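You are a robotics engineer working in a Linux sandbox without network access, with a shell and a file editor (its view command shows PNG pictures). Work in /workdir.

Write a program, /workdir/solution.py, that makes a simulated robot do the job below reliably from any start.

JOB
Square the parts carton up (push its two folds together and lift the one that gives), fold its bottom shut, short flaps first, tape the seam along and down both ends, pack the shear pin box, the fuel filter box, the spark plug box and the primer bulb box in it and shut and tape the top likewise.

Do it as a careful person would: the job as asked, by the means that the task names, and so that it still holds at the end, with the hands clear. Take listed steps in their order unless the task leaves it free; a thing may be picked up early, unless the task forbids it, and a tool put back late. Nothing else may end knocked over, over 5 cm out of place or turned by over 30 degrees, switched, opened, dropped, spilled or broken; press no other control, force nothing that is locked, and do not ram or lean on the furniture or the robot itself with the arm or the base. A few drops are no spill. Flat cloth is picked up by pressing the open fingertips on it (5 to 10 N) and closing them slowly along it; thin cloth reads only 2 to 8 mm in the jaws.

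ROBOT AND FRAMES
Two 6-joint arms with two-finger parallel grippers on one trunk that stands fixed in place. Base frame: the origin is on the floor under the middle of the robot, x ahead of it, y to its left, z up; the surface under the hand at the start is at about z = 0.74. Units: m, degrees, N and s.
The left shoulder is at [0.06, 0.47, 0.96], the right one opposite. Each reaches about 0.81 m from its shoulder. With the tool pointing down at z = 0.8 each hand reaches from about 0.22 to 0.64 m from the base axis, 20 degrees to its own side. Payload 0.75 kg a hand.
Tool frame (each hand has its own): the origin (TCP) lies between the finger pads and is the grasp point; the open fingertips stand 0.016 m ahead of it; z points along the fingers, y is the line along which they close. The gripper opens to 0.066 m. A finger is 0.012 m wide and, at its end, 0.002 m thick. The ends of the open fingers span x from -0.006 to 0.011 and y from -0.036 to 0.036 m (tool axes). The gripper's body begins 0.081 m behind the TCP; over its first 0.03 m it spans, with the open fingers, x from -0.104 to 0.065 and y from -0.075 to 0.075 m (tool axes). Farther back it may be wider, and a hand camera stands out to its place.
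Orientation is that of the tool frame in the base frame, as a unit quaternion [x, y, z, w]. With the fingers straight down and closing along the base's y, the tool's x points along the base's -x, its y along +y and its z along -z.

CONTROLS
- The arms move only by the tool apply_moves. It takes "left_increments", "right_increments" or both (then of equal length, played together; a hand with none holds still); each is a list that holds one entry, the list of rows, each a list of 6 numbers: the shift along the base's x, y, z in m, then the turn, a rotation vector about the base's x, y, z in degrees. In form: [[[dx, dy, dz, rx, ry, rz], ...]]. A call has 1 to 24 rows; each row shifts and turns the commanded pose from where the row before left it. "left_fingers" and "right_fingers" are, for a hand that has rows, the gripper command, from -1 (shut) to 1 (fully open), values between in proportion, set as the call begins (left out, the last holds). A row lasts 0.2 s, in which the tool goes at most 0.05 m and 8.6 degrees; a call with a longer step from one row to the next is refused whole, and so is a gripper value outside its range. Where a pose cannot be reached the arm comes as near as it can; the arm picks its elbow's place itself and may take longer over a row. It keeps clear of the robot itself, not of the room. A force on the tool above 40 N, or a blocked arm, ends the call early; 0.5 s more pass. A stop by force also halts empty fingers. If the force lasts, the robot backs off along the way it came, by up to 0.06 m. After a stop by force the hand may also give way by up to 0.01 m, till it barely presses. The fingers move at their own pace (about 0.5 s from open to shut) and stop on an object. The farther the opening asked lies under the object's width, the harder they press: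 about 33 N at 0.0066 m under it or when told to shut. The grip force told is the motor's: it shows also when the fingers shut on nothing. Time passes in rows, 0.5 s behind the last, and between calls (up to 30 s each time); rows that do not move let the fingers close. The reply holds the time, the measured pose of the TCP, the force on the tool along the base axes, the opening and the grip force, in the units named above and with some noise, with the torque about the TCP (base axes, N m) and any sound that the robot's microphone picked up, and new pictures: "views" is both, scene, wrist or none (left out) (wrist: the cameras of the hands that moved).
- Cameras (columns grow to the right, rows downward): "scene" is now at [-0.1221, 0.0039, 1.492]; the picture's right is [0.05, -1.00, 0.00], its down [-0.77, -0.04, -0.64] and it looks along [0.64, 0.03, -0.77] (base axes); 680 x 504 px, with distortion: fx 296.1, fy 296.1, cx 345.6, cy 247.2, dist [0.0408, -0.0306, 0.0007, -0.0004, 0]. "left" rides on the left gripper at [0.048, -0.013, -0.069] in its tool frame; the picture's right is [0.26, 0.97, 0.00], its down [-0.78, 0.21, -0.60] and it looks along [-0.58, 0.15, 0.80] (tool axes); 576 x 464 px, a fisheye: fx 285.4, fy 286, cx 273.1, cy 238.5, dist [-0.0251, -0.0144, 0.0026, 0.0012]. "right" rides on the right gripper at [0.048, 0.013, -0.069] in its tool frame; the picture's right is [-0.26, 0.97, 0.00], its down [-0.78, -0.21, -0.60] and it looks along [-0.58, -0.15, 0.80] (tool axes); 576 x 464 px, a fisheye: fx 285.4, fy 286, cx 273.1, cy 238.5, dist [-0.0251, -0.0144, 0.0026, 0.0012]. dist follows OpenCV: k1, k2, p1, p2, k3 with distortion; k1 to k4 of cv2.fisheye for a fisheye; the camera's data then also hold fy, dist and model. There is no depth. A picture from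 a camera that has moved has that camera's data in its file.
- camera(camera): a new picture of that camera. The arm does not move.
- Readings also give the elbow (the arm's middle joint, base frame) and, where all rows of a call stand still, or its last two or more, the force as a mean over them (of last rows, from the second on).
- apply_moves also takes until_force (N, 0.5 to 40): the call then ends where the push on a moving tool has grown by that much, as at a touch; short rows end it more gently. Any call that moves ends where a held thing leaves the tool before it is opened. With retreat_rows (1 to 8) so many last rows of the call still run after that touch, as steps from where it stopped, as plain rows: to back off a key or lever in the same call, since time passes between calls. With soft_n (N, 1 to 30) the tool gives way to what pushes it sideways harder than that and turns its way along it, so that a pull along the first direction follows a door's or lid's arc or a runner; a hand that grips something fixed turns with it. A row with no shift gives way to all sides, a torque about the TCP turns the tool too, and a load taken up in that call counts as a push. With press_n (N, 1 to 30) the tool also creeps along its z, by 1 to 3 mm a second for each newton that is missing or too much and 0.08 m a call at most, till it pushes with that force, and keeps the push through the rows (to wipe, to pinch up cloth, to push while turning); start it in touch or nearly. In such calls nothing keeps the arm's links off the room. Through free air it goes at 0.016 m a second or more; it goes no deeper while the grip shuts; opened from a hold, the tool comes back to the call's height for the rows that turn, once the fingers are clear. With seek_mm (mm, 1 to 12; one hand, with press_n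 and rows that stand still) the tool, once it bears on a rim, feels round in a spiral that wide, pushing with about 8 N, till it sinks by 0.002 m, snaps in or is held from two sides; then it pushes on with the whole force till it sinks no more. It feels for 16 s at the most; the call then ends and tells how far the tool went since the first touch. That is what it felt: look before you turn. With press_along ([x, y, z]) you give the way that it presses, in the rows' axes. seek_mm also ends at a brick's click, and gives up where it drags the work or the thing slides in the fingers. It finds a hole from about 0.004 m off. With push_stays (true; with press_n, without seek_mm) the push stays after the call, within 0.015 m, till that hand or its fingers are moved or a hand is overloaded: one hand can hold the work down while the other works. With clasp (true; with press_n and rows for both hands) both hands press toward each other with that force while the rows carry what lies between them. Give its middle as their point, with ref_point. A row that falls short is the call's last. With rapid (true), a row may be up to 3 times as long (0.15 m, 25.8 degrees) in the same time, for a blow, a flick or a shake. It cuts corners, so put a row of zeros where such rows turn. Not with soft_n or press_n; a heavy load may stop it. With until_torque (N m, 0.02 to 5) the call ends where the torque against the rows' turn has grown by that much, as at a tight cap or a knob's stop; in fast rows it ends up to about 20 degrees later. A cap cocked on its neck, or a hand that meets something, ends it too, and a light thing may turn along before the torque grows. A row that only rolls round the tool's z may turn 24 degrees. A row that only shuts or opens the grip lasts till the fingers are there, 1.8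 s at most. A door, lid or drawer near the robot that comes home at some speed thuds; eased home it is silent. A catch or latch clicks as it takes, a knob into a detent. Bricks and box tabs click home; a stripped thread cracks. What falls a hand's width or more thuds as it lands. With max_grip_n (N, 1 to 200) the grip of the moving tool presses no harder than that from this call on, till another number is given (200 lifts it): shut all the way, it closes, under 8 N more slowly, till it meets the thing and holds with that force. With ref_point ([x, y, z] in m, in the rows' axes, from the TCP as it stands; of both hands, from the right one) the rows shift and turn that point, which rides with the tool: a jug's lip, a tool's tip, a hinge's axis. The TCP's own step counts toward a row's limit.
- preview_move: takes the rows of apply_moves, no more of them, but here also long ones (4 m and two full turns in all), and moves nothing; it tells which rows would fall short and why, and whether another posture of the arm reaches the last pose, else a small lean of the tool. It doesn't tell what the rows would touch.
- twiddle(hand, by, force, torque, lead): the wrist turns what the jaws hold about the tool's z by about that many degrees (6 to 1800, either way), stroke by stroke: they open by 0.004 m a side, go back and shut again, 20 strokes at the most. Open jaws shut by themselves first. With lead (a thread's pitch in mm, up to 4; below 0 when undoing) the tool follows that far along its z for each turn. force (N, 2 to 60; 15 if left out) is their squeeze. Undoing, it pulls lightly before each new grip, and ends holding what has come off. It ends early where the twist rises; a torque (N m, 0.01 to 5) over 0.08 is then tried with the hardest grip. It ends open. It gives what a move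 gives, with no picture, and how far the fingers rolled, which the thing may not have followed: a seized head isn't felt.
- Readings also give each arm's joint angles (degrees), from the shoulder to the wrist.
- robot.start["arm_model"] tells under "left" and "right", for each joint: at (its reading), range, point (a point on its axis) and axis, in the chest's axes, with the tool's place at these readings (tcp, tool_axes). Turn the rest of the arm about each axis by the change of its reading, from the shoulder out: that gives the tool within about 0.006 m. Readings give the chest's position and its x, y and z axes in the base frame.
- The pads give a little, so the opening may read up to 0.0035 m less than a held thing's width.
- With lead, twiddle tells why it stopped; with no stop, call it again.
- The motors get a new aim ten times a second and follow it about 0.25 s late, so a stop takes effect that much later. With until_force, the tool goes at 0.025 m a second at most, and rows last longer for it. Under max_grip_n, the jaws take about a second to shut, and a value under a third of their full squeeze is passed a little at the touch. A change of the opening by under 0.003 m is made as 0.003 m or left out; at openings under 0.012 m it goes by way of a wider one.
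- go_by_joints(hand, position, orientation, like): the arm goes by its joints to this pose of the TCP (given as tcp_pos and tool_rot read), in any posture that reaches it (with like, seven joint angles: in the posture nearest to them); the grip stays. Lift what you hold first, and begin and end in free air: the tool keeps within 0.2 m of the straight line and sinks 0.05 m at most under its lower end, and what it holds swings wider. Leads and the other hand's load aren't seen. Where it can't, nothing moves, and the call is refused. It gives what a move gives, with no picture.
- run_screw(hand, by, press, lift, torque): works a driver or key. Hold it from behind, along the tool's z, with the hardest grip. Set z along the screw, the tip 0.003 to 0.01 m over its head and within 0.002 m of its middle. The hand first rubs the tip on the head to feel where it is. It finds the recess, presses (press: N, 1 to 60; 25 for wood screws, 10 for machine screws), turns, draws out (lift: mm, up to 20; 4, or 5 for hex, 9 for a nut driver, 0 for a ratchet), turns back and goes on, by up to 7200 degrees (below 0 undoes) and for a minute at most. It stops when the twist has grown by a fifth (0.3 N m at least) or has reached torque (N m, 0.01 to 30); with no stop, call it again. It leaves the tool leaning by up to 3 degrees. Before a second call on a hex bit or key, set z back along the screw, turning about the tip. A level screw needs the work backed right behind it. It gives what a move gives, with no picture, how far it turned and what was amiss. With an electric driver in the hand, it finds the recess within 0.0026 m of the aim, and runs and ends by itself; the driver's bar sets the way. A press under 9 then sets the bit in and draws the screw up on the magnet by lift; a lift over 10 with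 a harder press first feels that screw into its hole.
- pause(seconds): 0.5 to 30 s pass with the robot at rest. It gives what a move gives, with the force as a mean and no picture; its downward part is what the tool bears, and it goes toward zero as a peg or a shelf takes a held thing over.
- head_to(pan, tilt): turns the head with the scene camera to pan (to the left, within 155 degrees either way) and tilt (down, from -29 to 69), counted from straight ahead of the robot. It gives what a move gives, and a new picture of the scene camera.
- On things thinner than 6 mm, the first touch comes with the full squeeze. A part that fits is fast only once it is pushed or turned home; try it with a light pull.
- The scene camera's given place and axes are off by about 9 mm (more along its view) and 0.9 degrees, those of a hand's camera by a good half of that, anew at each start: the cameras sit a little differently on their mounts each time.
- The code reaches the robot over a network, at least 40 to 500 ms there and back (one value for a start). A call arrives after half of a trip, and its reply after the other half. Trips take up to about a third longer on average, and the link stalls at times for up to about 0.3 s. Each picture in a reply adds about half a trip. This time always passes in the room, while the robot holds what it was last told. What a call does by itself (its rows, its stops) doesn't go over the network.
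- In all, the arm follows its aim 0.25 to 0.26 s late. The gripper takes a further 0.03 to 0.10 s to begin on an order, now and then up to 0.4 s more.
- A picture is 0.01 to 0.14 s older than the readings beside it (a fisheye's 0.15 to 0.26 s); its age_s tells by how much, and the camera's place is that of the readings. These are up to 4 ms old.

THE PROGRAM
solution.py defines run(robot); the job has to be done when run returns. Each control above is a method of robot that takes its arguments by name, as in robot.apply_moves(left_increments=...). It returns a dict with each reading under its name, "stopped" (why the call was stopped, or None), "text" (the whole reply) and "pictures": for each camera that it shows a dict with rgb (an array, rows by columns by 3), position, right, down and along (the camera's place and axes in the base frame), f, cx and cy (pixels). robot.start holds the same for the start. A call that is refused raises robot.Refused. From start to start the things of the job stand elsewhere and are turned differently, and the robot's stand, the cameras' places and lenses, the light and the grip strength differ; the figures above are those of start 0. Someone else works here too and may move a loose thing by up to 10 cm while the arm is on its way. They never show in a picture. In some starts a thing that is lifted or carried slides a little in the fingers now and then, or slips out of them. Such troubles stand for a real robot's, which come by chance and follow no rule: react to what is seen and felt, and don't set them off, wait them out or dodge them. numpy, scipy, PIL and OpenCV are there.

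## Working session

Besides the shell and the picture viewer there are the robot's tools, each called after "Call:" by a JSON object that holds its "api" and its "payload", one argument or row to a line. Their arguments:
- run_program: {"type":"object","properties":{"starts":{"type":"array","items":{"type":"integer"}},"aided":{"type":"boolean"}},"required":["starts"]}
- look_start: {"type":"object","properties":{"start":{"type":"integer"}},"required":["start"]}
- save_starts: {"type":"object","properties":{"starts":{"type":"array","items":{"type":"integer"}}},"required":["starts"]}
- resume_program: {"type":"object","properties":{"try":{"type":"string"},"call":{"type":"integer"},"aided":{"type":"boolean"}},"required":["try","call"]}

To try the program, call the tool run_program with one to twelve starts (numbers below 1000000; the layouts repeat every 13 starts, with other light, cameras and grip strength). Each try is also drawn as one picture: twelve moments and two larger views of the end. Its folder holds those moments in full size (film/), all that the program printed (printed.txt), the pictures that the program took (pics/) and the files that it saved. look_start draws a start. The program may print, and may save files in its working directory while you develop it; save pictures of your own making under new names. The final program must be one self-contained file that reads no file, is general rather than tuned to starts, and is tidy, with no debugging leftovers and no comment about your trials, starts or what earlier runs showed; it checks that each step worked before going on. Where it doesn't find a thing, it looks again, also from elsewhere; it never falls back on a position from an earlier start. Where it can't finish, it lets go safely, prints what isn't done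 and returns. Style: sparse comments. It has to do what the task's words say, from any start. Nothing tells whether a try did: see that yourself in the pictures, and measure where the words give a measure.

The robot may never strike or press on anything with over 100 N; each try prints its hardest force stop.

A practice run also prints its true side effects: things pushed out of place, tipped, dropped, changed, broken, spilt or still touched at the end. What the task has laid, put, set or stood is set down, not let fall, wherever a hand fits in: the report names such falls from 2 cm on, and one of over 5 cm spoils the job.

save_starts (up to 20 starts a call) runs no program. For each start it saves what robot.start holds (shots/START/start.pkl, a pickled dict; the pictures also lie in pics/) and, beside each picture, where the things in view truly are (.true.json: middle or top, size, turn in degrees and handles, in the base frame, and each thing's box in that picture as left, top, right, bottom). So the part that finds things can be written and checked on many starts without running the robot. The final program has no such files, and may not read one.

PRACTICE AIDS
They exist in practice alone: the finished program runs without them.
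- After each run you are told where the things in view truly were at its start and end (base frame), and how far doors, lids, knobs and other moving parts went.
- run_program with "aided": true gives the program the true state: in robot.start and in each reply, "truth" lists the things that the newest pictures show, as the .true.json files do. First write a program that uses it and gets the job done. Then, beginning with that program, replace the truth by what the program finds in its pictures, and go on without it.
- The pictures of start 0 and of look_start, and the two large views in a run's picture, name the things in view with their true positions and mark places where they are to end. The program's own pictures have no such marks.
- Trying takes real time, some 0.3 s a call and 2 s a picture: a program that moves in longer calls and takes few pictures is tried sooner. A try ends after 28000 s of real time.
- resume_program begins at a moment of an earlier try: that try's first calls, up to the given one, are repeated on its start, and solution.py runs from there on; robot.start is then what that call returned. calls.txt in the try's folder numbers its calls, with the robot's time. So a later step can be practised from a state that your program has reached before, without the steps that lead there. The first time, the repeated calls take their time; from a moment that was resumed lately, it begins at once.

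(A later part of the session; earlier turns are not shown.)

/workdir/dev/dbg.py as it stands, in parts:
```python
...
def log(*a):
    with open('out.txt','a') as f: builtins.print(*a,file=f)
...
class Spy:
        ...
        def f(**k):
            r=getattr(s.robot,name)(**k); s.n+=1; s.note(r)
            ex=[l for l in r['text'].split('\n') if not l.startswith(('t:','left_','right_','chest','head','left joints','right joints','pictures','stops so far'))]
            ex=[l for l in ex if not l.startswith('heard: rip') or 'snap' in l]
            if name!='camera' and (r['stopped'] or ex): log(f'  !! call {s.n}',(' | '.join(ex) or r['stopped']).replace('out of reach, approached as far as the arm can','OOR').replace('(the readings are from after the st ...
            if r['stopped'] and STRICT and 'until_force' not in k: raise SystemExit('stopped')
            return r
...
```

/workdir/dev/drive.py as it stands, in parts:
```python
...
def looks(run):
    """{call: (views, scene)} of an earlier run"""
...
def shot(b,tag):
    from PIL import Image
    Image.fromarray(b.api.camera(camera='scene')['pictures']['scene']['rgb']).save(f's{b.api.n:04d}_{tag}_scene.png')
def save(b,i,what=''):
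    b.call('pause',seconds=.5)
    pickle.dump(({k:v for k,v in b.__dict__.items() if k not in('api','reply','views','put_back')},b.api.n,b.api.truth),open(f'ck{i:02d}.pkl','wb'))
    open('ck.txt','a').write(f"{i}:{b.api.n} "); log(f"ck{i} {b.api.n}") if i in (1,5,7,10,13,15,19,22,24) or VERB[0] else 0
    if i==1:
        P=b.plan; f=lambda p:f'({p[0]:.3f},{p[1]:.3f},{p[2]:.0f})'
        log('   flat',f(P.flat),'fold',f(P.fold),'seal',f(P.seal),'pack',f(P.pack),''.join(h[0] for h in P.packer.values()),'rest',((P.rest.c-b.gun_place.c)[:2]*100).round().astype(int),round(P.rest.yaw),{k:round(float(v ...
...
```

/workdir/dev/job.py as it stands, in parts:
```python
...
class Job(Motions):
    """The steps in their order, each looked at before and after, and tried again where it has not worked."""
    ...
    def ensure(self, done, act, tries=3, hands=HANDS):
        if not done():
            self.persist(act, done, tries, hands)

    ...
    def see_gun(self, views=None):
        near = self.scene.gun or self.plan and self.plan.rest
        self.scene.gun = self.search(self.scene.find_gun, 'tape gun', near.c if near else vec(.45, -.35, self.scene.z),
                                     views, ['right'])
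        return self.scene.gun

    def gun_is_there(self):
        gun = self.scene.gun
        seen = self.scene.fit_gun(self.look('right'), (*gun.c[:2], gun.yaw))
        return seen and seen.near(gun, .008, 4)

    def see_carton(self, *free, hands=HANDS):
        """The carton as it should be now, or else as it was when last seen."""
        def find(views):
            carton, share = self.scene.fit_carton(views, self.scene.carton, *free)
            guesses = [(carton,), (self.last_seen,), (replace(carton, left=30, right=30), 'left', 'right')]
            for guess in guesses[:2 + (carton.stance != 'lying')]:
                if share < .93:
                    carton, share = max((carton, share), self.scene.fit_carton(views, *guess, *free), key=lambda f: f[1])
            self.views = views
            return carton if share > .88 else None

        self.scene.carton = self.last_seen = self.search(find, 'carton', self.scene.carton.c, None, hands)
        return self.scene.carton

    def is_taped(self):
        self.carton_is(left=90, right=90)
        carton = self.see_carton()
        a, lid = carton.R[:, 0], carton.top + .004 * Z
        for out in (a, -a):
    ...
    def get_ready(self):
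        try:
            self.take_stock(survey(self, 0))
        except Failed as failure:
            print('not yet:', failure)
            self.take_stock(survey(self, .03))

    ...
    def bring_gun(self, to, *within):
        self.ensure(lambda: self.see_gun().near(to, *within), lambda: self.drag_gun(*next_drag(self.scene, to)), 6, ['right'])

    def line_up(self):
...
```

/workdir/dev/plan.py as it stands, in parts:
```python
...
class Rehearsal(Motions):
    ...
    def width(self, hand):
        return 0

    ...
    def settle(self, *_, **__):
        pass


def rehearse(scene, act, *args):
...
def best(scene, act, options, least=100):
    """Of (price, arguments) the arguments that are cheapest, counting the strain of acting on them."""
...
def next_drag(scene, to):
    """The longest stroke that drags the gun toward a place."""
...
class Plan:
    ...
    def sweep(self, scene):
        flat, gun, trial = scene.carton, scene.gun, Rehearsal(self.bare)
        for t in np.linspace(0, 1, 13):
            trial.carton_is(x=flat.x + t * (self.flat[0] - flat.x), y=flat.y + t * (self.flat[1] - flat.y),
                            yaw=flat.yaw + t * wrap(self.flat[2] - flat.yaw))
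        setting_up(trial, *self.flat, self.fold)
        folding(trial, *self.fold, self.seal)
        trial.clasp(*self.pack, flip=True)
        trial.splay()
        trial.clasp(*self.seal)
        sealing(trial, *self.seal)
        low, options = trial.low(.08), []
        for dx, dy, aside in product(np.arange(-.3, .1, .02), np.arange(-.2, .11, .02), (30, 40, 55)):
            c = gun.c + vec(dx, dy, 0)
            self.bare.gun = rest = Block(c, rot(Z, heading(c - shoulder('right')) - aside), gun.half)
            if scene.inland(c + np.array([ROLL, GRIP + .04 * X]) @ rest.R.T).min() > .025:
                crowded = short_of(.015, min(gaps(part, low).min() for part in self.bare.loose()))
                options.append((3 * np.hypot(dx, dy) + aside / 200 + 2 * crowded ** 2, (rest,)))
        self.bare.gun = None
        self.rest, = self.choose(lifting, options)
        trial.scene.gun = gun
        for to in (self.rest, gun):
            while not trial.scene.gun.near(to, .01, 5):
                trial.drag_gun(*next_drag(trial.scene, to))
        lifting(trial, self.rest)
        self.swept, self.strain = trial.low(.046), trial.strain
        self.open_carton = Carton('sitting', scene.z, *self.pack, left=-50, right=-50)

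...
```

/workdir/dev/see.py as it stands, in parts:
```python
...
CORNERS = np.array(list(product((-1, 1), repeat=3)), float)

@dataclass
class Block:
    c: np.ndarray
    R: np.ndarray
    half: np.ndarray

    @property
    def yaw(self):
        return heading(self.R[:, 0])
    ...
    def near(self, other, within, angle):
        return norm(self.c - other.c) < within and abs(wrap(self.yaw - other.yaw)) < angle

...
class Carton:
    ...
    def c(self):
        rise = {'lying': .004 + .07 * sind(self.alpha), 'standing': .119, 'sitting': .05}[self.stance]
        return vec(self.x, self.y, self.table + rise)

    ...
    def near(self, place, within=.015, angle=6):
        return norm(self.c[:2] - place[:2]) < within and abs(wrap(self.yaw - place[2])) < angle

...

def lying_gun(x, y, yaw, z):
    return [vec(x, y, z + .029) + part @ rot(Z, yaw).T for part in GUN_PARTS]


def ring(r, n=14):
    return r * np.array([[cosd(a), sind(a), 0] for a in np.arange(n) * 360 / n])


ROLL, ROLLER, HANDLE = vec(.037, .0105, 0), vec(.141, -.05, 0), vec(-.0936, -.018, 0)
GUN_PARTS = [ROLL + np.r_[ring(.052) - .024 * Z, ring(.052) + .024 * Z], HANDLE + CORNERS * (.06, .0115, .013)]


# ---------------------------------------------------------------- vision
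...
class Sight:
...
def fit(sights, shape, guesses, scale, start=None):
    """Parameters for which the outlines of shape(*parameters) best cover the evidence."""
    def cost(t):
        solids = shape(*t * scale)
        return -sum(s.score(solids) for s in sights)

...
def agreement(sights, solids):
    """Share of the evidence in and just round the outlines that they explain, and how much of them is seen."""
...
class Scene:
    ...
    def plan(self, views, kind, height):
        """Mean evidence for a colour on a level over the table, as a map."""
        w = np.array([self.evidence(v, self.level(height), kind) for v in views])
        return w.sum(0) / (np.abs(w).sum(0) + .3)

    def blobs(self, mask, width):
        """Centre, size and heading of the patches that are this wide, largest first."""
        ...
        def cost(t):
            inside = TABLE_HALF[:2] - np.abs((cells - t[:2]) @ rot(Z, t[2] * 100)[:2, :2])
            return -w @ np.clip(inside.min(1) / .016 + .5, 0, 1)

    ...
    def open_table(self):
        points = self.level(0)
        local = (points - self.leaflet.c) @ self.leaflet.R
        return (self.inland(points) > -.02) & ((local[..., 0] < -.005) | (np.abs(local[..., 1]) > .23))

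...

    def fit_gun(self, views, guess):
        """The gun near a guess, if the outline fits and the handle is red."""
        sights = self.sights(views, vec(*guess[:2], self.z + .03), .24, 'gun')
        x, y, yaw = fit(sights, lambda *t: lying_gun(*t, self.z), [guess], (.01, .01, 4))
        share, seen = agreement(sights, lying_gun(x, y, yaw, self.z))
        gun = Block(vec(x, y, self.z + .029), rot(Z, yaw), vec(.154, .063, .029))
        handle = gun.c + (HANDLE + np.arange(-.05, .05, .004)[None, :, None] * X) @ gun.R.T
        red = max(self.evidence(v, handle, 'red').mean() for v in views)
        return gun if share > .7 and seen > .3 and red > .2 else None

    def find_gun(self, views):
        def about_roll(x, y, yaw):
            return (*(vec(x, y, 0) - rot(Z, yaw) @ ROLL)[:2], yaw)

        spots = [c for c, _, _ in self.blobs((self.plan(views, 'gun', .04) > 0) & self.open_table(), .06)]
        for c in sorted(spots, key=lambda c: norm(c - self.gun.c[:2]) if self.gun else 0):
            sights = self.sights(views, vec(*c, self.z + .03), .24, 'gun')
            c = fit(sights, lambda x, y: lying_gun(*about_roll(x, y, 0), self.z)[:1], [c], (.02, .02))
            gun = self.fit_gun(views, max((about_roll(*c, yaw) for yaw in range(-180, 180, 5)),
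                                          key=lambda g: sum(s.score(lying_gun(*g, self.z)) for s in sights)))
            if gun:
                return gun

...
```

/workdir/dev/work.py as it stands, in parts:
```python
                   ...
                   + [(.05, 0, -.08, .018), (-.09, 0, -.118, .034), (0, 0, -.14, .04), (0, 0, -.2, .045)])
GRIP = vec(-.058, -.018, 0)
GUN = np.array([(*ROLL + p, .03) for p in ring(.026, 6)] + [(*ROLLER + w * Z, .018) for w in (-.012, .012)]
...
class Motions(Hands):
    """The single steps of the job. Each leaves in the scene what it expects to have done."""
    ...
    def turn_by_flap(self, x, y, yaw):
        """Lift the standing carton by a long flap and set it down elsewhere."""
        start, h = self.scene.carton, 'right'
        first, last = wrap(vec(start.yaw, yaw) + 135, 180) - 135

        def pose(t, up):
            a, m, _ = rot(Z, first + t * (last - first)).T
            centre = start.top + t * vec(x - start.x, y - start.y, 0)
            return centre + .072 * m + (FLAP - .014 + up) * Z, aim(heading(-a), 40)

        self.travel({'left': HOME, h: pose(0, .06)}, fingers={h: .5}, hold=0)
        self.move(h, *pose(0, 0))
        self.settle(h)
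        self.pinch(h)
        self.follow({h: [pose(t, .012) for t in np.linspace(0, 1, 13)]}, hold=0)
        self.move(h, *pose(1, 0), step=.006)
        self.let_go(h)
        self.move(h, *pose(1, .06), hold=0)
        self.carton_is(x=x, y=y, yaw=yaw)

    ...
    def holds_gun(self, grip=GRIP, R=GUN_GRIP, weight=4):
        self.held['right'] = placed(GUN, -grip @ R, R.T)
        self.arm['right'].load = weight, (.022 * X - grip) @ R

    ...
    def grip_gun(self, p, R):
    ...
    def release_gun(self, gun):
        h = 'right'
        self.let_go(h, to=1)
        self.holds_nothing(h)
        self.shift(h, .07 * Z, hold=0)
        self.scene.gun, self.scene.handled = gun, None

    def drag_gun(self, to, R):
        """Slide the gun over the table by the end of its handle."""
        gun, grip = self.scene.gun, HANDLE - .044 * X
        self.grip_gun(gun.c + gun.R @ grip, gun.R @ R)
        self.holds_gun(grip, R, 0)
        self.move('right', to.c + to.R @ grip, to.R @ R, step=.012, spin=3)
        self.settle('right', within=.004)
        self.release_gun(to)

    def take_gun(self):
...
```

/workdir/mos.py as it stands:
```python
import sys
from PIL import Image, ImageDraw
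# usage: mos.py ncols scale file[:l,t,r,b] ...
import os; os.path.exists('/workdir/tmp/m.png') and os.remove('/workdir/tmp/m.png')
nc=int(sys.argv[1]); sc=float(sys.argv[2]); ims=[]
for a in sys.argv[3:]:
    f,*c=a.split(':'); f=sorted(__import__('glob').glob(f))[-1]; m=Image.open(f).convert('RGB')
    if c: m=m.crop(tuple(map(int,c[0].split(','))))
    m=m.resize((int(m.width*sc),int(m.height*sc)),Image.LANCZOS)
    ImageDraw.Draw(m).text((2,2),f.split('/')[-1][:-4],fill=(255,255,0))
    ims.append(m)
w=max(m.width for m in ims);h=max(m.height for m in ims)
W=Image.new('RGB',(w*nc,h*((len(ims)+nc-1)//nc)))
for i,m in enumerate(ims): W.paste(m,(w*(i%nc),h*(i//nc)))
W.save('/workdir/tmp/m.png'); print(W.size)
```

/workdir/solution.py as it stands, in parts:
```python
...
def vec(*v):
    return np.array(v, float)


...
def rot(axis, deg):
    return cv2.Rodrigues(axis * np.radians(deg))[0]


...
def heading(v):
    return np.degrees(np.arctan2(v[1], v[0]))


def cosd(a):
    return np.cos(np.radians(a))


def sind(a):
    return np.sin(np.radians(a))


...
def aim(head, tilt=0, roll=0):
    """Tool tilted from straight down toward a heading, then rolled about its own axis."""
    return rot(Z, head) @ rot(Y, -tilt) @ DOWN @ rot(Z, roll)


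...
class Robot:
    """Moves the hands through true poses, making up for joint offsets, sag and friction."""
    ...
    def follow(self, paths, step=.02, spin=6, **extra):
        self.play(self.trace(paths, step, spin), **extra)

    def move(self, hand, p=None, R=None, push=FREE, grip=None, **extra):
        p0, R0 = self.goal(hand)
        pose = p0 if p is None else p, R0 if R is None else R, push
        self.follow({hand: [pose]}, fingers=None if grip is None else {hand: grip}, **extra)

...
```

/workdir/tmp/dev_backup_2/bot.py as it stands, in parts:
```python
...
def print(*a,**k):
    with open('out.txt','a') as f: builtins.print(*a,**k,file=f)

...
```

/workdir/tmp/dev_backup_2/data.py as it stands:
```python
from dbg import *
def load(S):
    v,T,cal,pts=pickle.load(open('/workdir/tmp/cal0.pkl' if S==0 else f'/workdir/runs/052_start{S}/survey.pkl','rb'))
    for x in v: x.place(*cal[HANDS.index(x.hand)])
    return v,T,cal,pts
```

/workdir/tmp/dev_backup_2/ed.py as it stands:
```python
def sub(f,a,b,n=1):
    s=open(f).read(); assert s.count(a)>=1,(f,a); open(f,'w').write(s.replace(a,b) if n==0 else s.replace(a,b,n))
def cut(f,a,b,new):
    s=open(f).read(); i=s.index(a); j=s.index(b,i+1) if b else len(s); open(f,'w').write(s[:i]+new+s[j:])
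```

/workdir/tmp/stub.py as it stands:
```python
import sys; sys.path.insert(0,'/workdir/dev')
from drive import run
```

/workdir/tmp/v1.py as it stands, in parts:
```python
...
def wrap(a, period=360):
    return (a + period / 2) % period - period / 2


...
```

View /workdir/tmp/m.png

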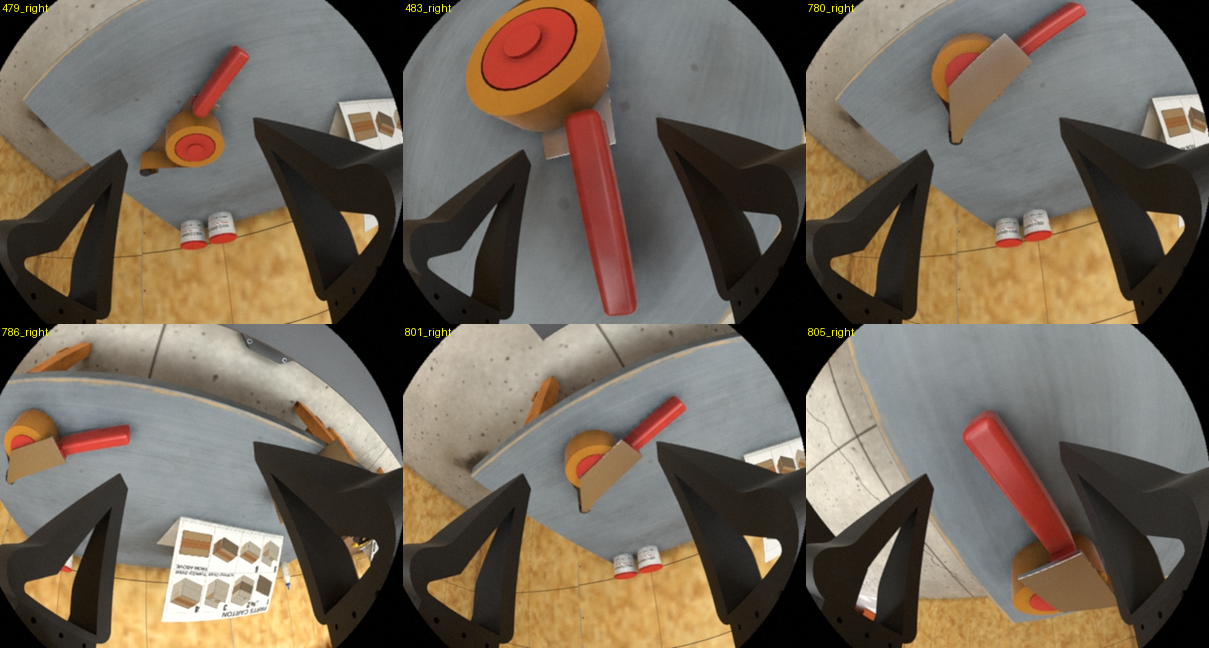

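```bash
cd /workdir; cd dev; PYTHONPATH=.:$PYTHONPATH python3 - <<'E'
from ed import *
sub('see.py','''@dataclass
class Carton:''','''@dataclass
class Gun(Block):
    """Its place is that of the gun lying on its side plate, or, if it is flipped, of one with the same handle."""
    flipped: bool = False


@dataclass
class Carton:''')
sub('see.py','''def lying_gun(x, y, yaw, z):
    return [vec(x, y, z + .029) + part @ rot(Z, yaw).T for part in GUN_PARTS]
''','''def lying_gun(x, y, yaw, z, flipped=False):
    return [vec(x, y, z + .029) + part @ rot(Z, yaw).T for part in (RED_WHEN_FLIPPED if flipped else GUN_PARTS)]
''')
sub('see.py','''HANDLE + CORNERS * (.06, .0115, .013)]
''','''HANDLE + CORNERS * (.06, .0115, .013)]
RED_WHEN_FLIPPED = [vec(.037, -.0465, .022) - ring(.036)[:8], GUN_PARTS[1]]
''')
sub('see.py','''    def fit_gun(self, views, guess):
        """The gun near a guess, if the outline fits and the handle is red."""
        sights = self.sights(views, vec(*guess[:2], self.z + .03), .24, 'gun')
        x, y, yaw = fit(sights, lambda *t: lying_gun(*t, self.z), [guess], (.01, .01, 4))
        share, seen = agreement(sights, lying_gun(x, y, yaw, self.z))
        gun = Block(vec(x, y, self.z + .029), rot(Z, yaw), vec(.154, .063, .029))
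''','''    def fit_gun(self, views, guess, flipped=False):
        """The gun near a guess, if the outline fits and the handle is red."""
        sights = self.sights(views, vec(*guess[:2], self.z + .03), .24, 'red' if flipped else 'gun')
        x, y, yaw = fit(sights, lambda *t: lying_gun(*t, self.z, flipped), [guess], (.01, .01, 4))
        share, seen = agreement(sights, lying_gun(x, y, yaw, self.z, flipped))
        gun = Gun(vec(x, y, self.z + .029), rot(Z, yaw), vec(.154, .063, .029), flipped)
''')
sub('see.py','''        spots = [c for c, _, _ in self.blobs((self.plan(views, 'gun', .04)''','''        for c, size, yaw in self.blobs((self.plan(views, 'red', .035) > 0) & self.open_table(), .016):
            for head in (yaw, yaw + 180) if self.gun and size[0] > .09 else ():
                gun = self.fit_gun(views, (*(vec(*c, 0) - rot(Z, head) @ HANDLE)[:2], head), True)
                if gun:
                    return gun
        spots = [c for c, _, _ in self.blobs((self.plan(views, 'gun', .04)''')
sub('plan.py','rest = Block(c, rot(Z, heading(c','rest = Gun(c, rot(Z, heading(c')
sub('job.py','(*gun.c[:2], gun.yaw))','(*gun.c[:2], gun.yaw), gun.flipped)')
sub('work.py','GRIP = vec(-.058, -.018, 0)','GRIP, HANDLE_END = vec(-.058, -.018, 0), HANDLE - .044 * X')
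sub('work.py','''        gun, grip = self.scene.gun, HANDLE - .044 * X
        self.grip_gun(gun.c + gun.R @ grip, gun.R @ R)
        self.holds_gun(grip, R, 0)
        self.move('right', to.c + to.R @ grip, to.R @ R, step=.012, spin=3)
        self.settle('right', within=.004)
        self.release_gun(to)
''','''        gun = self.scene.gun
        self.grip_gun(gun.c + gun.R @ HANDLE_END, gun.R @ R)
        self.holds_gun(HANDLE_END, R, 0)
        self.move('right', to.c + to.R @ HANDLE_END, to.R @ R, step=.012, spin=3)
        self.settle('right', within=.004)
        self.release_gun(to)

    def turn_gun_over(self, first, last, steep=62):
        """Raise the end of the handle till the gun has swung in line with the fingers, roll it, and let it down again."""
        gun = self.scene.gun

        def pose(slope, roll, up=0):
            end = HANDLE_END + .29 * vec(1 - cosd(slope), 0, sind(slope)) + (up - .016 * slope / steep) * Z
            return gun.c + gun.R @ end, gun.R @ aim(0, 90 - steep, roll)

        slopes = np.linspace(0, steep, 7)
        self.grip_gun(*pose(0, first))
        self.follow({'right': [pose(slope, first) for slope in slopes]}, hold=0)
        self.follow({'right': [pose(steep, roll, .045) for roll in np.linspace(first, last, 4)]}, hold=0)
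        self.follow({'right': [pose(slope, last) for slope in slopes[::-1]]}, step=.012)
        self.release_gun(replace(gun, flipped=not gun.flipped))
''')
sub('job.py','''        self.ensure(lambda: self.see_gun().near(to, *within), lambda: self.drag_gun(*next_drag(self.scene, to)), 6, ['right'])
''','''        def bring():
            gun, rest = self.scene.gun, self.plan.rest
            if gun.flipped and gun.near(rest, .03, 12):
                ways = [(0, rolls) for rolls in ((0, 180), (0, -180), (180, 0), (-180, 0))]
                self.turn_gun_over(*(best(self.scene, Motions.turn_gun_over, ways) or ways[0][1]))
            else:
                self.drag_gun(*next_drag(self.scene, rest if gun.flipped else to))

        self.ensure(lambda: self.see_gun().near(to, *within) and not self.scene.gun.flipped, bring, 6, ['right'])
''')
E
cat > x6.py <<'E'
from drive import *
import drive
def go(b,S):
    b.get_ready(); P=b.plan
    b.bring_gun(P.rest,.018,6); ways=[(0,r) for r in ((0,180),(0,-180),(180,0),(-180,0))]
    _p=Robot.play
    def p(self,tracks,*a,**k):
        _p(self,tracks,*a,**k)
        if self is b and any(f.function=='turn_gun_over' for f in inspect.stack(0)[1:3]):
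            shot(b,'over'); log(b.api.n,b.api.fresh.get('red tape gun',b.api.fresh.get('tape gun')),round(b.width('right')*1e3,1),b.reply['right_force'])
    Job.play=p
    w=best(b.scene,Motions.turn_gun_over,ways); log('way',w); b.turn_gun_over(*w)
    g=b.see_gun(); log('seen',g.c,g.yaw,g.flipped)
    b.bring_gun(P.rest,.018,6); g=b.scene.gun; log('end',g.c,g.yaw,g.flipped); shot(b,'end')
E
PYTHONPATH=.:$PYTHONPATH python3 - <<'E'
from data import *
from job import *
for S in range(13):
    sc=pickle.load(open(f'../tmp/scene{S}.pkl','rb')); P=pickle.load(open(f'../tmp/plan{S}.pkl','rb')); sc.boxes={}; r=P.rest; sc.gun=Gun(r.c,r.R,r.half,True)
    sc.carton=Carton('standing',sc.z,*P.seal)
    print(S,[(round(t.cost(),1),[k for k,v in t.strain.items() if v>.5]) for w in ((0,180),(0,-180),(180,0),(-180,0)) for t in [rehearse(sc,Motions.turn_gun_over,*w)]])
E
cp ../tmp/stub.py ../solution.py; echo '{"pre":"import x6; x6.go(b,S)","stop":0}' > cfg.json
```

```text
0 [(900, ['reach']), (np.float64(2.6), ['platform']), (np.float64(902.6), ['platform', 'reach']), (np.float64(2.6), ['platform'])]
1 [(900, ['reach']), (0, []), (900, ['reach']), (0, [])]
2 [(900, ['reach']), (0, []), (900, ['reach']), (0, [])]
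3 [(900, ['reach']), (900, ['reach']), (900, ['reach']), (900, ['reach'])]
4 [(900, ['reach']), (0, []), (900, ['reach']), (0, [])]
5 [(900, ['reach']), (0, []), (900, ['reach']), (0, [])]
6 [(900, ['reach']), (900, ['reach']), (900, ['reach']), (900, ['reach'])]
7 [(900, ['reach']), (0, []), (900, ['reach']), (0, [])]
8 [(900, ['reach']), (0, []), (900, ['reach']), (0, [])]
9 [(900, ['reach']), (0, []), (900, ['reach']), (0, [])]
10 [(np.float64(900.0), ['reach']), (np.float64(5.7), ['platform']), (np.float64(905.7), ['platform', 'reach']), (np.float64(5.7), ['platform'])]
11 [(900, ['reach']), (np.float64(2.6), ['platform']), (np.float64(902.6), ['platform', 'reach']), (np.float64(2.6), ['platform'])]
12 [(900, ['reach']), (0, []), (900, ['reach']), (0, [])]
```

```bash
cd /workdir/dev; PYTHONPATH=.:$PYTHONPATH python3 - <<'E'
from ed import *
sub('work.py','def turn_gun_over(self, first, last, steep=62):','def turn_gun_over(self, first, last, back, steep=62):')
sub('work.py','''            end = HANDLE_END + .29 * vec(1 - cosd(slope), 0, sind(slope)) + (up - .016 * slope / steep) * Z
            return gun.c + gun.R @ end, gun.R @ aim(0, 90 - steep, roll)
''','''            end = HANDLE_END + .29 * vec(1 - cosd(slope), 0, sind(slope)) - back * min(slope / 40, 1) * X
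            t = slope / steep
            return gun.c + gun.R @ end + (up - .016 * t) * Z, gun.R @ aim(0, 10 + t * (80 - steep), roll)
''')
sub('job.py','''                ways = [(0, rolls) for rolls in ((0, 180), (0, -180), (180, 0), (-180, 0))]
''','''                ways = [(back, (0, roll, back)) for roll in (-180, 180) for back in (0, .05, .1, .15)]
''')
sub('work.py','def turn_gun_over(self, first, last, back, steep=62):','def turn_gun_over(self, half_turn, back, steep=62):')
sub('work.py','pose(0, first))','pose(0, 0))'); sub('work.py','pose(slope, first)','pose(slope, 0)'); sub('work.py','np.linspace(first, last, 4)','np.linspace(0, half_turn, 4)'); sub('work.py','pose(slope, last)','pose(slope, half_turn)')
sub('job.py','(back, (0, roll, back))','(back, (roll, back))')
sub('x6.py','ways=[(0,r) for r in ((0,180),(0,-180),(180,0),(-180,0))]','ways=[(back,(roll,back)) for roll in (-180,180) for back in (0,.05,.1,.15)]')
E
PYTHONPATH=.:$PYTHONPATH python3 - <<'E'
from data import *
from job import *
for S in range(13):
    sc=pickle.load(open(f'../tmp/scene{S}.pkl','rb')); P=pickle.load(open(f'../tmp/plan{S}.pkl','rb')); sc.boxes={}; r=P.rest; sc.gun=Gun(r.c,r.R,r.half,True)
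    sc.carton=Carton('standing',sc.z,*P.seal)
    print(S,[(round(float(t.cost()),1),*[k for k,v in t.strain.items() if v>.5]) for w in (0,.05,.1,.15) for t in [rehearse(sc,Motions.turn_gun_over,-180,w)]])
E
```

```text
0 [(0.0,), (0.0,), (0.0,), (0.0,)]
1 [(0.0,), (0.0,), (0.0,), (0.0,)]
2 [(0.0,), (0.0,), (0.0,), (0.0,)]
3 [(900.0, 'reach'), (900.1, 'reach'), (0.0,), (0.0,)]
4 [(0.0,), (0.0,), (0.0,), (0.0,)]
5 [(0.0,), (0.0,), (0.0,), (0.0,)]
6 [(900.0, 'reach'), (900.3, 'stretch', 'reach'), (0.0,), (0.0,)]
7 [(0.0,), (0.0,), (0.0,), (0.0,)]
8 [(0.0,), (0.0,), (0.0,), (0.0,)]
9 [(0.0,), (0.0,), (0.0,), (0.0,)]
10 [(0.2,), (0.2,), (0.2,), (0.2,)]
11 [(0.0,), (0.0,), (0.0,), (0.0,)]
12 [(0.0,), (0.0,), (0.0,), (0.0,)]
```

Call:
{"api": "run_program", "payload": {
  "starts": [1003],
  "aided": true
}}

```text
start 1003: the program ran to its end; ended at 327 s after 154 calls; force stops 0; side effects: none; picture: runs/099_start1003/film.png
truly, at the start (base frame, m): shear pin box middle [0.355, -0.462, 0.752], turned -180.0 degrees; parts carton inside top [0.462, -0.174, 0.813], turned -104.0 degrees; fuel filter box middle [0.492, 0.124, 0.758], turned -10.0 degrees; spark plug box middle [0.495, -0.006, 0.753], turned -27.0 degrees; primer bulb box middle [0.494, -0.49, 0.756], turned 180.0 degrees; parts carton left bottom flap middle [0.433, -0.136, 0.748], turned to 0.0 degrees (shut 90.0, open 0.0); parts carton front bottom flap middle [0.422, -0.164, 0.742], turned to 0.0 degrees (shut 90.0, open 0.0); parts carton left wall middle [0.51, -0.156, 0.748], turned to 2.0 degrees (shut 90.0, open 0.0); parts carton back bottom flap middle [0.387, -0.3, 0.751], turned to 0.0 degrees (shut 90.0, open 0.0); parts carton back wall middle [0.468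, -0.32, 0.751], turned to 178.0 degrees (shut 90.0, open 0.0); parts carton back top flap middle [0.55, -0.341, 0.751], turned to 0.0 degrees (shut 90.0, open 0.0); parts carton left top flap middle [0.588, -0.175, 0.748], turned to 0.0 degrees (shut 90.0, open 0.0); parts carton front top flap middle [0.584, -0.206, 0.742], turned to 0.0 degrees (shut 90.0, open 0.0); leaflet middle [0.735, -0.143, 0.873], turned -100.0 degrees; red tape gun middle [0.527, -0.642, 0.769], turned 14.0 degrees
truly, at the end (base frame, m): shear pin box middle [0.355, -0.462, 0.752], turned -180.0 degrees; parts carton inside top [0.462, -0.174, 0.813], turned -104.0 degrees; fuel filter box middle [0.492, 0.124, 0.758], turned -10.0 degrees; spark plug box middle [0.495, -0.006, 0.753], turned -27.0 degrees; primer bulb box middle [0.494, -0.49, 0.756], turned 180.0 degrees; red tape gun middle [0.518, -0.69, 0.767], turned -50.0 degrees; parts carton right wall middle [0.461, -0.35, 0.744], turned to 2.0 degrees (shut 90.0, open 0.0); parts carton right bottom flap middle [0.384, -0.33, 0.744], turned to -0.0 degrees (shut 90.0, open 0.0); parts carton right top flap middle [0.538, -0.369, 0.744], turned to -0.0 degrees (shut 90.0, open 0.0); parts carton back wall middle [0.468, -0.32, 0.751], turned to 178.0 degrees (shut 90.0, open 0.0); parts carton back bottom flap middle [0.387, -0.3, 0.751], turned to 0.0 degrees (shut 90.0, open 0.0); parts carton back top flap middle [0.55, -0.341, 0.751], turned to 0.0 degrees (shut 90.0, open 0.0)
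truly, parts that move: parts carton left bottom flap turns from 90 (shut) to 0 (open) degrees: 0 at the start, 0 to 0 on the way, 0 at the end; parts carton front bottom flap turns from 90 (shut) to 0 (open) degrees: 0 at the start, 0 to 0 on the way, 0 at the end; parts carton left wall turns from 90 (shut) to 0 (open) degrees: 2 at the start, 2 to 2 on the way, 2 at the end; parts carton back bottom flap turns from 90 (shut) to 0 (open) degrees: 0 at the start, 0 to 0 on the way, 0 at the end; parts carton back wall turns from 90 (shut) to 0 (open) degrees: 178 at the start, 178 to 178 on the way, 178 at the end; parts carton back top flap turns from 90 (shut) to 0 (open) degrees: 0 at the start, 0 to 0 on the way, 0 at the end; parts carton left top flap turns from 90 (shut) to 0 (open) degrees: 0 at the start, 0 to 0 on the way, 0 at the end; parts carton front top flap turns from 90 (shut) to 0 (open) degrees: 0 at the start, 0 to 0 on the way, 0 at the end
```

```bash
cd /workdir; d=runs/099_start1003; cut -c1-220 $d/out.txt; tail -12 $d/trace.txt | cut -c1-130; python3 mos.py 4 1 $(for f in $d/s0*_scene.png; do echo $f:380,20,680,260; done)
```

```text
   > [63] not yet: it does not come out right
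   > [81] not yet: it does not come out right
   > [99] not yet: it does not come out right
   > [116] not yet: it does not come out right
   > [133] not yet: it does not come out right
   > [153] not yet: it does not come out right
FAILED  | it does not come out right | persist:41 < ensure:45 < bring_gun:216 < go:5 < <module>:1 < go:82
[154] at l [ 402  325 1063] e[-1  1  2] F[0 1 0] w66 | r [ 375 -641  989] e[ 1  0 -1] F[ 1 -2 -1] w66
[140] settle:356<grip_gun:453 |r q-13,20,117,-10,35,44 e0,0,-1 F0,-1,-2 w66.0 
[141] grip_gun:454<turn_gun_over:484 |r q-14,25,118,-11,29,45 e-1,0,1 F-3,0,0 w66.0 
[142] grip_gun:455<turn_gun_over:484 |r q-14,25,118,-12,29,45 e-2,0,1 F-2,0,1 w21.8 
[143] turn_gun_over:485<bring:212 |r q-21,18,81,-15,58,34 e0,0,-7 F-10,4,-6 w21.8 
[144] turn_gun_over:486<bring:212 |r q-21,17,74,-13,66,-94 e0,0,-9 F1,0,-8 w21.8 
[145] turn_gun_over:486<bring:212 |r q-21,17,73,-13,66,-149 e0,0,-7 F2,0,-7 w21.8 
[146] turn_gun_over:487<bring:212 |r q-13,12,115,-14,40,-135 e13,-13,98 F1,-1,4 w21.8 
[147] turn_gun_over:487<bring:212 |r q-14,24,118,-11,29,-135 e0,1,5 F-7,2,6 w21.8 
[148] let_go:191<release_gun:460 |r q-14,25,118,-11,29,-135 e-2,0,1 F-1,1,-1 w66.0 
[149] release_gun:462<turn_gun_over:488 |r q-14,15,116,-8,41,-139 e-2,-1,-1 F-1,1,-5 w66.0 
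[150] watch:145<look_at:99 |r q-28,-3,114,3,56,-46 e16,6,-32 F0,0,-6 w66.0 
[151] watch:145<look_at:99 |r q-32,-7,113,7,60,-23 e1,0,-2 F0,0,-2 w66.0 
(1200, 240)
```

View /workdir/tmp/m.png

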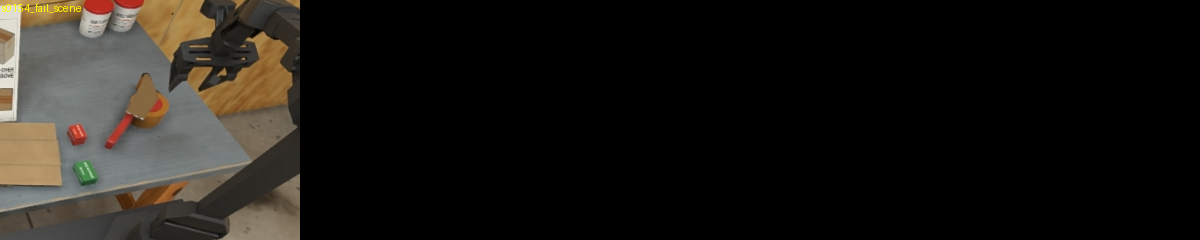

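```bash
cd /workdir/dev; awk '{split($2,f,/[:<]/); if (f[1]!=p) printf "%s %s; ",$1,f[1]; p=f[1]}' ../runs/099_start1003/trace.txt; echo; cat > x7.py <<'E'
from drive import *
from PIL import Image
import sys
def shares(sc,views):
    o=[]
    for c,size,yaw in sc.blobs((sc.plan(views,'red',.035)>0)&sc.open_table(),.016):
        if size[0]>.09:
            for head in (yaw,yaw+180):
                g=(*(vec(*c,0)-rot(Z,head)@HANDLE)[:2],head); s=sc.sights(views,vec(*g[:2],sc.z+.03),.24,'red')
                t=fit(s,lambda *t:lying_gun(*t,sc.z,True),[g],(.01,.01,4)); a=agreement(s,lying_gun(*t,sc.z,True))
                o.append((round(size[0],2),*np.round(t,3)[:2].tolist(),round(wrap(t[2])),round(float(a[0]),2),round(float(a[1]),2)))
    return o
if __name__=='__main__':
  L=looks(sys.argv[1])
  for n,(vs,sc) in L.items():
    if n>46 and len(vs)==1 and vs[0].hand=='right' and vs[0].rgb is not None:
        Image.fromarray(vs[0].rgb).save(f'../tmp/g{n:03d}.png'); print(n,shares(sc,vs),sc.gun.c[:2].round(3),round(sc.gun.yaw),sc.gun.flipped)
E
rm -f ../tmp/g[0-9]*.png; PYTHONPATH=.:$PYTHONPATH python3 x7.py 099_start1003; cd ..; python3 mos.py 5 .42 tmp/g[0-9]*.png
```

```text
[1] survey; [2] anchor; [3] survey; [4] anchor; [8] survey; [46] watch; [49] grip_gun; [53] settle; [56] grip_gun; [58] drag_gun; [59] let_go; [60] release_gun; [61] watch; [64] grip_gun; [68] settle; [69] grip_gun; [71] turn_gun_over; [76] let_go; [77] release_gun; [78] watch; [82] grip_gun; [86] settle; [87] grip_gun; [89] turn_gun_over; [94] let_go; [95] release_gun; [96] watch; [100] grip_gun; [106] turn_gun_over; [111] let_go; [112] release_gun; [113] watch; [117] grip_gun; [123] turn_gun_over; [128] let_go; [129] release_gun; [130] watch; [134] grip_gun; [138] settle; [141] grip_gun; [143]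 turn_gun_over; [148] let_go; [149] release_gun; [150] watch; 
48 [(np.float64(0.14), 0.526, -0.643, 15, 0.69, 0.97), (np.float64(0.14), 0.356, -0.731, -163, 0.59, 0.89)] [ 0.527 -0.651] 13 False
52 [(np.float64(0.15), 0.524, -0.646, 15, 0.89, 0.88), (np.float64(0.15), 0.345, -0.732, -164, 0.8, 0.36)] [ 0.526 -0.648] 13 False
63 [(np.float64(0.13), 0.385, -0.532, 128, 0.65, 0.9), (np.float64(0.13), 0.53, -0.656, -51, 0.71, 0.91)] [ 0.527 -0.651] -51 False
67 [(np.float64(0.15), 0.385, -0.526, 128, 0.94, 0.31), (np.float64(0.15), 0.53, -0.651, -52, 0.87, 0.92)] [ 0.53  -0.656] -51 True
81 [(np.float64(0.12), 0.389, -0.527, 126, 0.63, 0.9), (np.float64(0.12), 0.534, -0.654, -50, 0.86, 0.95)] [ 0.53  -0.656] -51 False
85 [(np.float64(0.15), 0.392, -0.521, 127, 0.86, 0.31), (np.float64(0.15), 0.535, -0.649, -53, 0.88, 0.85)] [ 0.534 -0.654] -50 True
99 [(np.float64(0.14), 0.388, -0.537, 127, 0.62, 0.91), (np.float64(0.14), 0.533, -0.661, -50, 0.76, 0.86)] [ 0.534 -0.654] -50 False
103 [(np.float64(0.15), 0.386, -0.535, 130, 0.91, 0.31), (np.float64(0.15), 0.534, -0.656, -50, 0.87, 0.93)] [ 0.533 -0.661] -50 True
116 [(np.float64(0.12), 0.39, -0.541, 128, 0.6, 0.91), (np.float64(0.12), 0.538, -0.665, -49, 0.88, 0.92)] [ 0.533 -0.661] -50 False
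120 [(np.float64(0.15), 0.418, -0.551, 121, 0.74, 0.53), (np.float64(0.15), 0.539, -0.663, -52, 0.85, 0.88)] [ 0.538 -0.665] -49 True
133 [(np.float64(0.13), 0.413, -0.557, 120, 0.52, 0.92), (np.float64(0.13), 0.537, -0.674, -49, 0.71, 0.93)] [ 0.538 -0.665] -49 False
137 [(np.float64(0.15), 0.388, -0.55, 131, 0.94, 0.32), (np.float64(0.15), 0.54, -0.668, -49, 0.86, 0.94)] [ 0.537 -0.674] -49 True
153 [(np.float64(0.12), 0.39, -0.559, 131, 0.55, 0.94), (np.float64(0.12), 0.539, -0.676, -48, 0.85, 0.93)] [ 0.537 -0.674] -49 False
(1205, 582)
```

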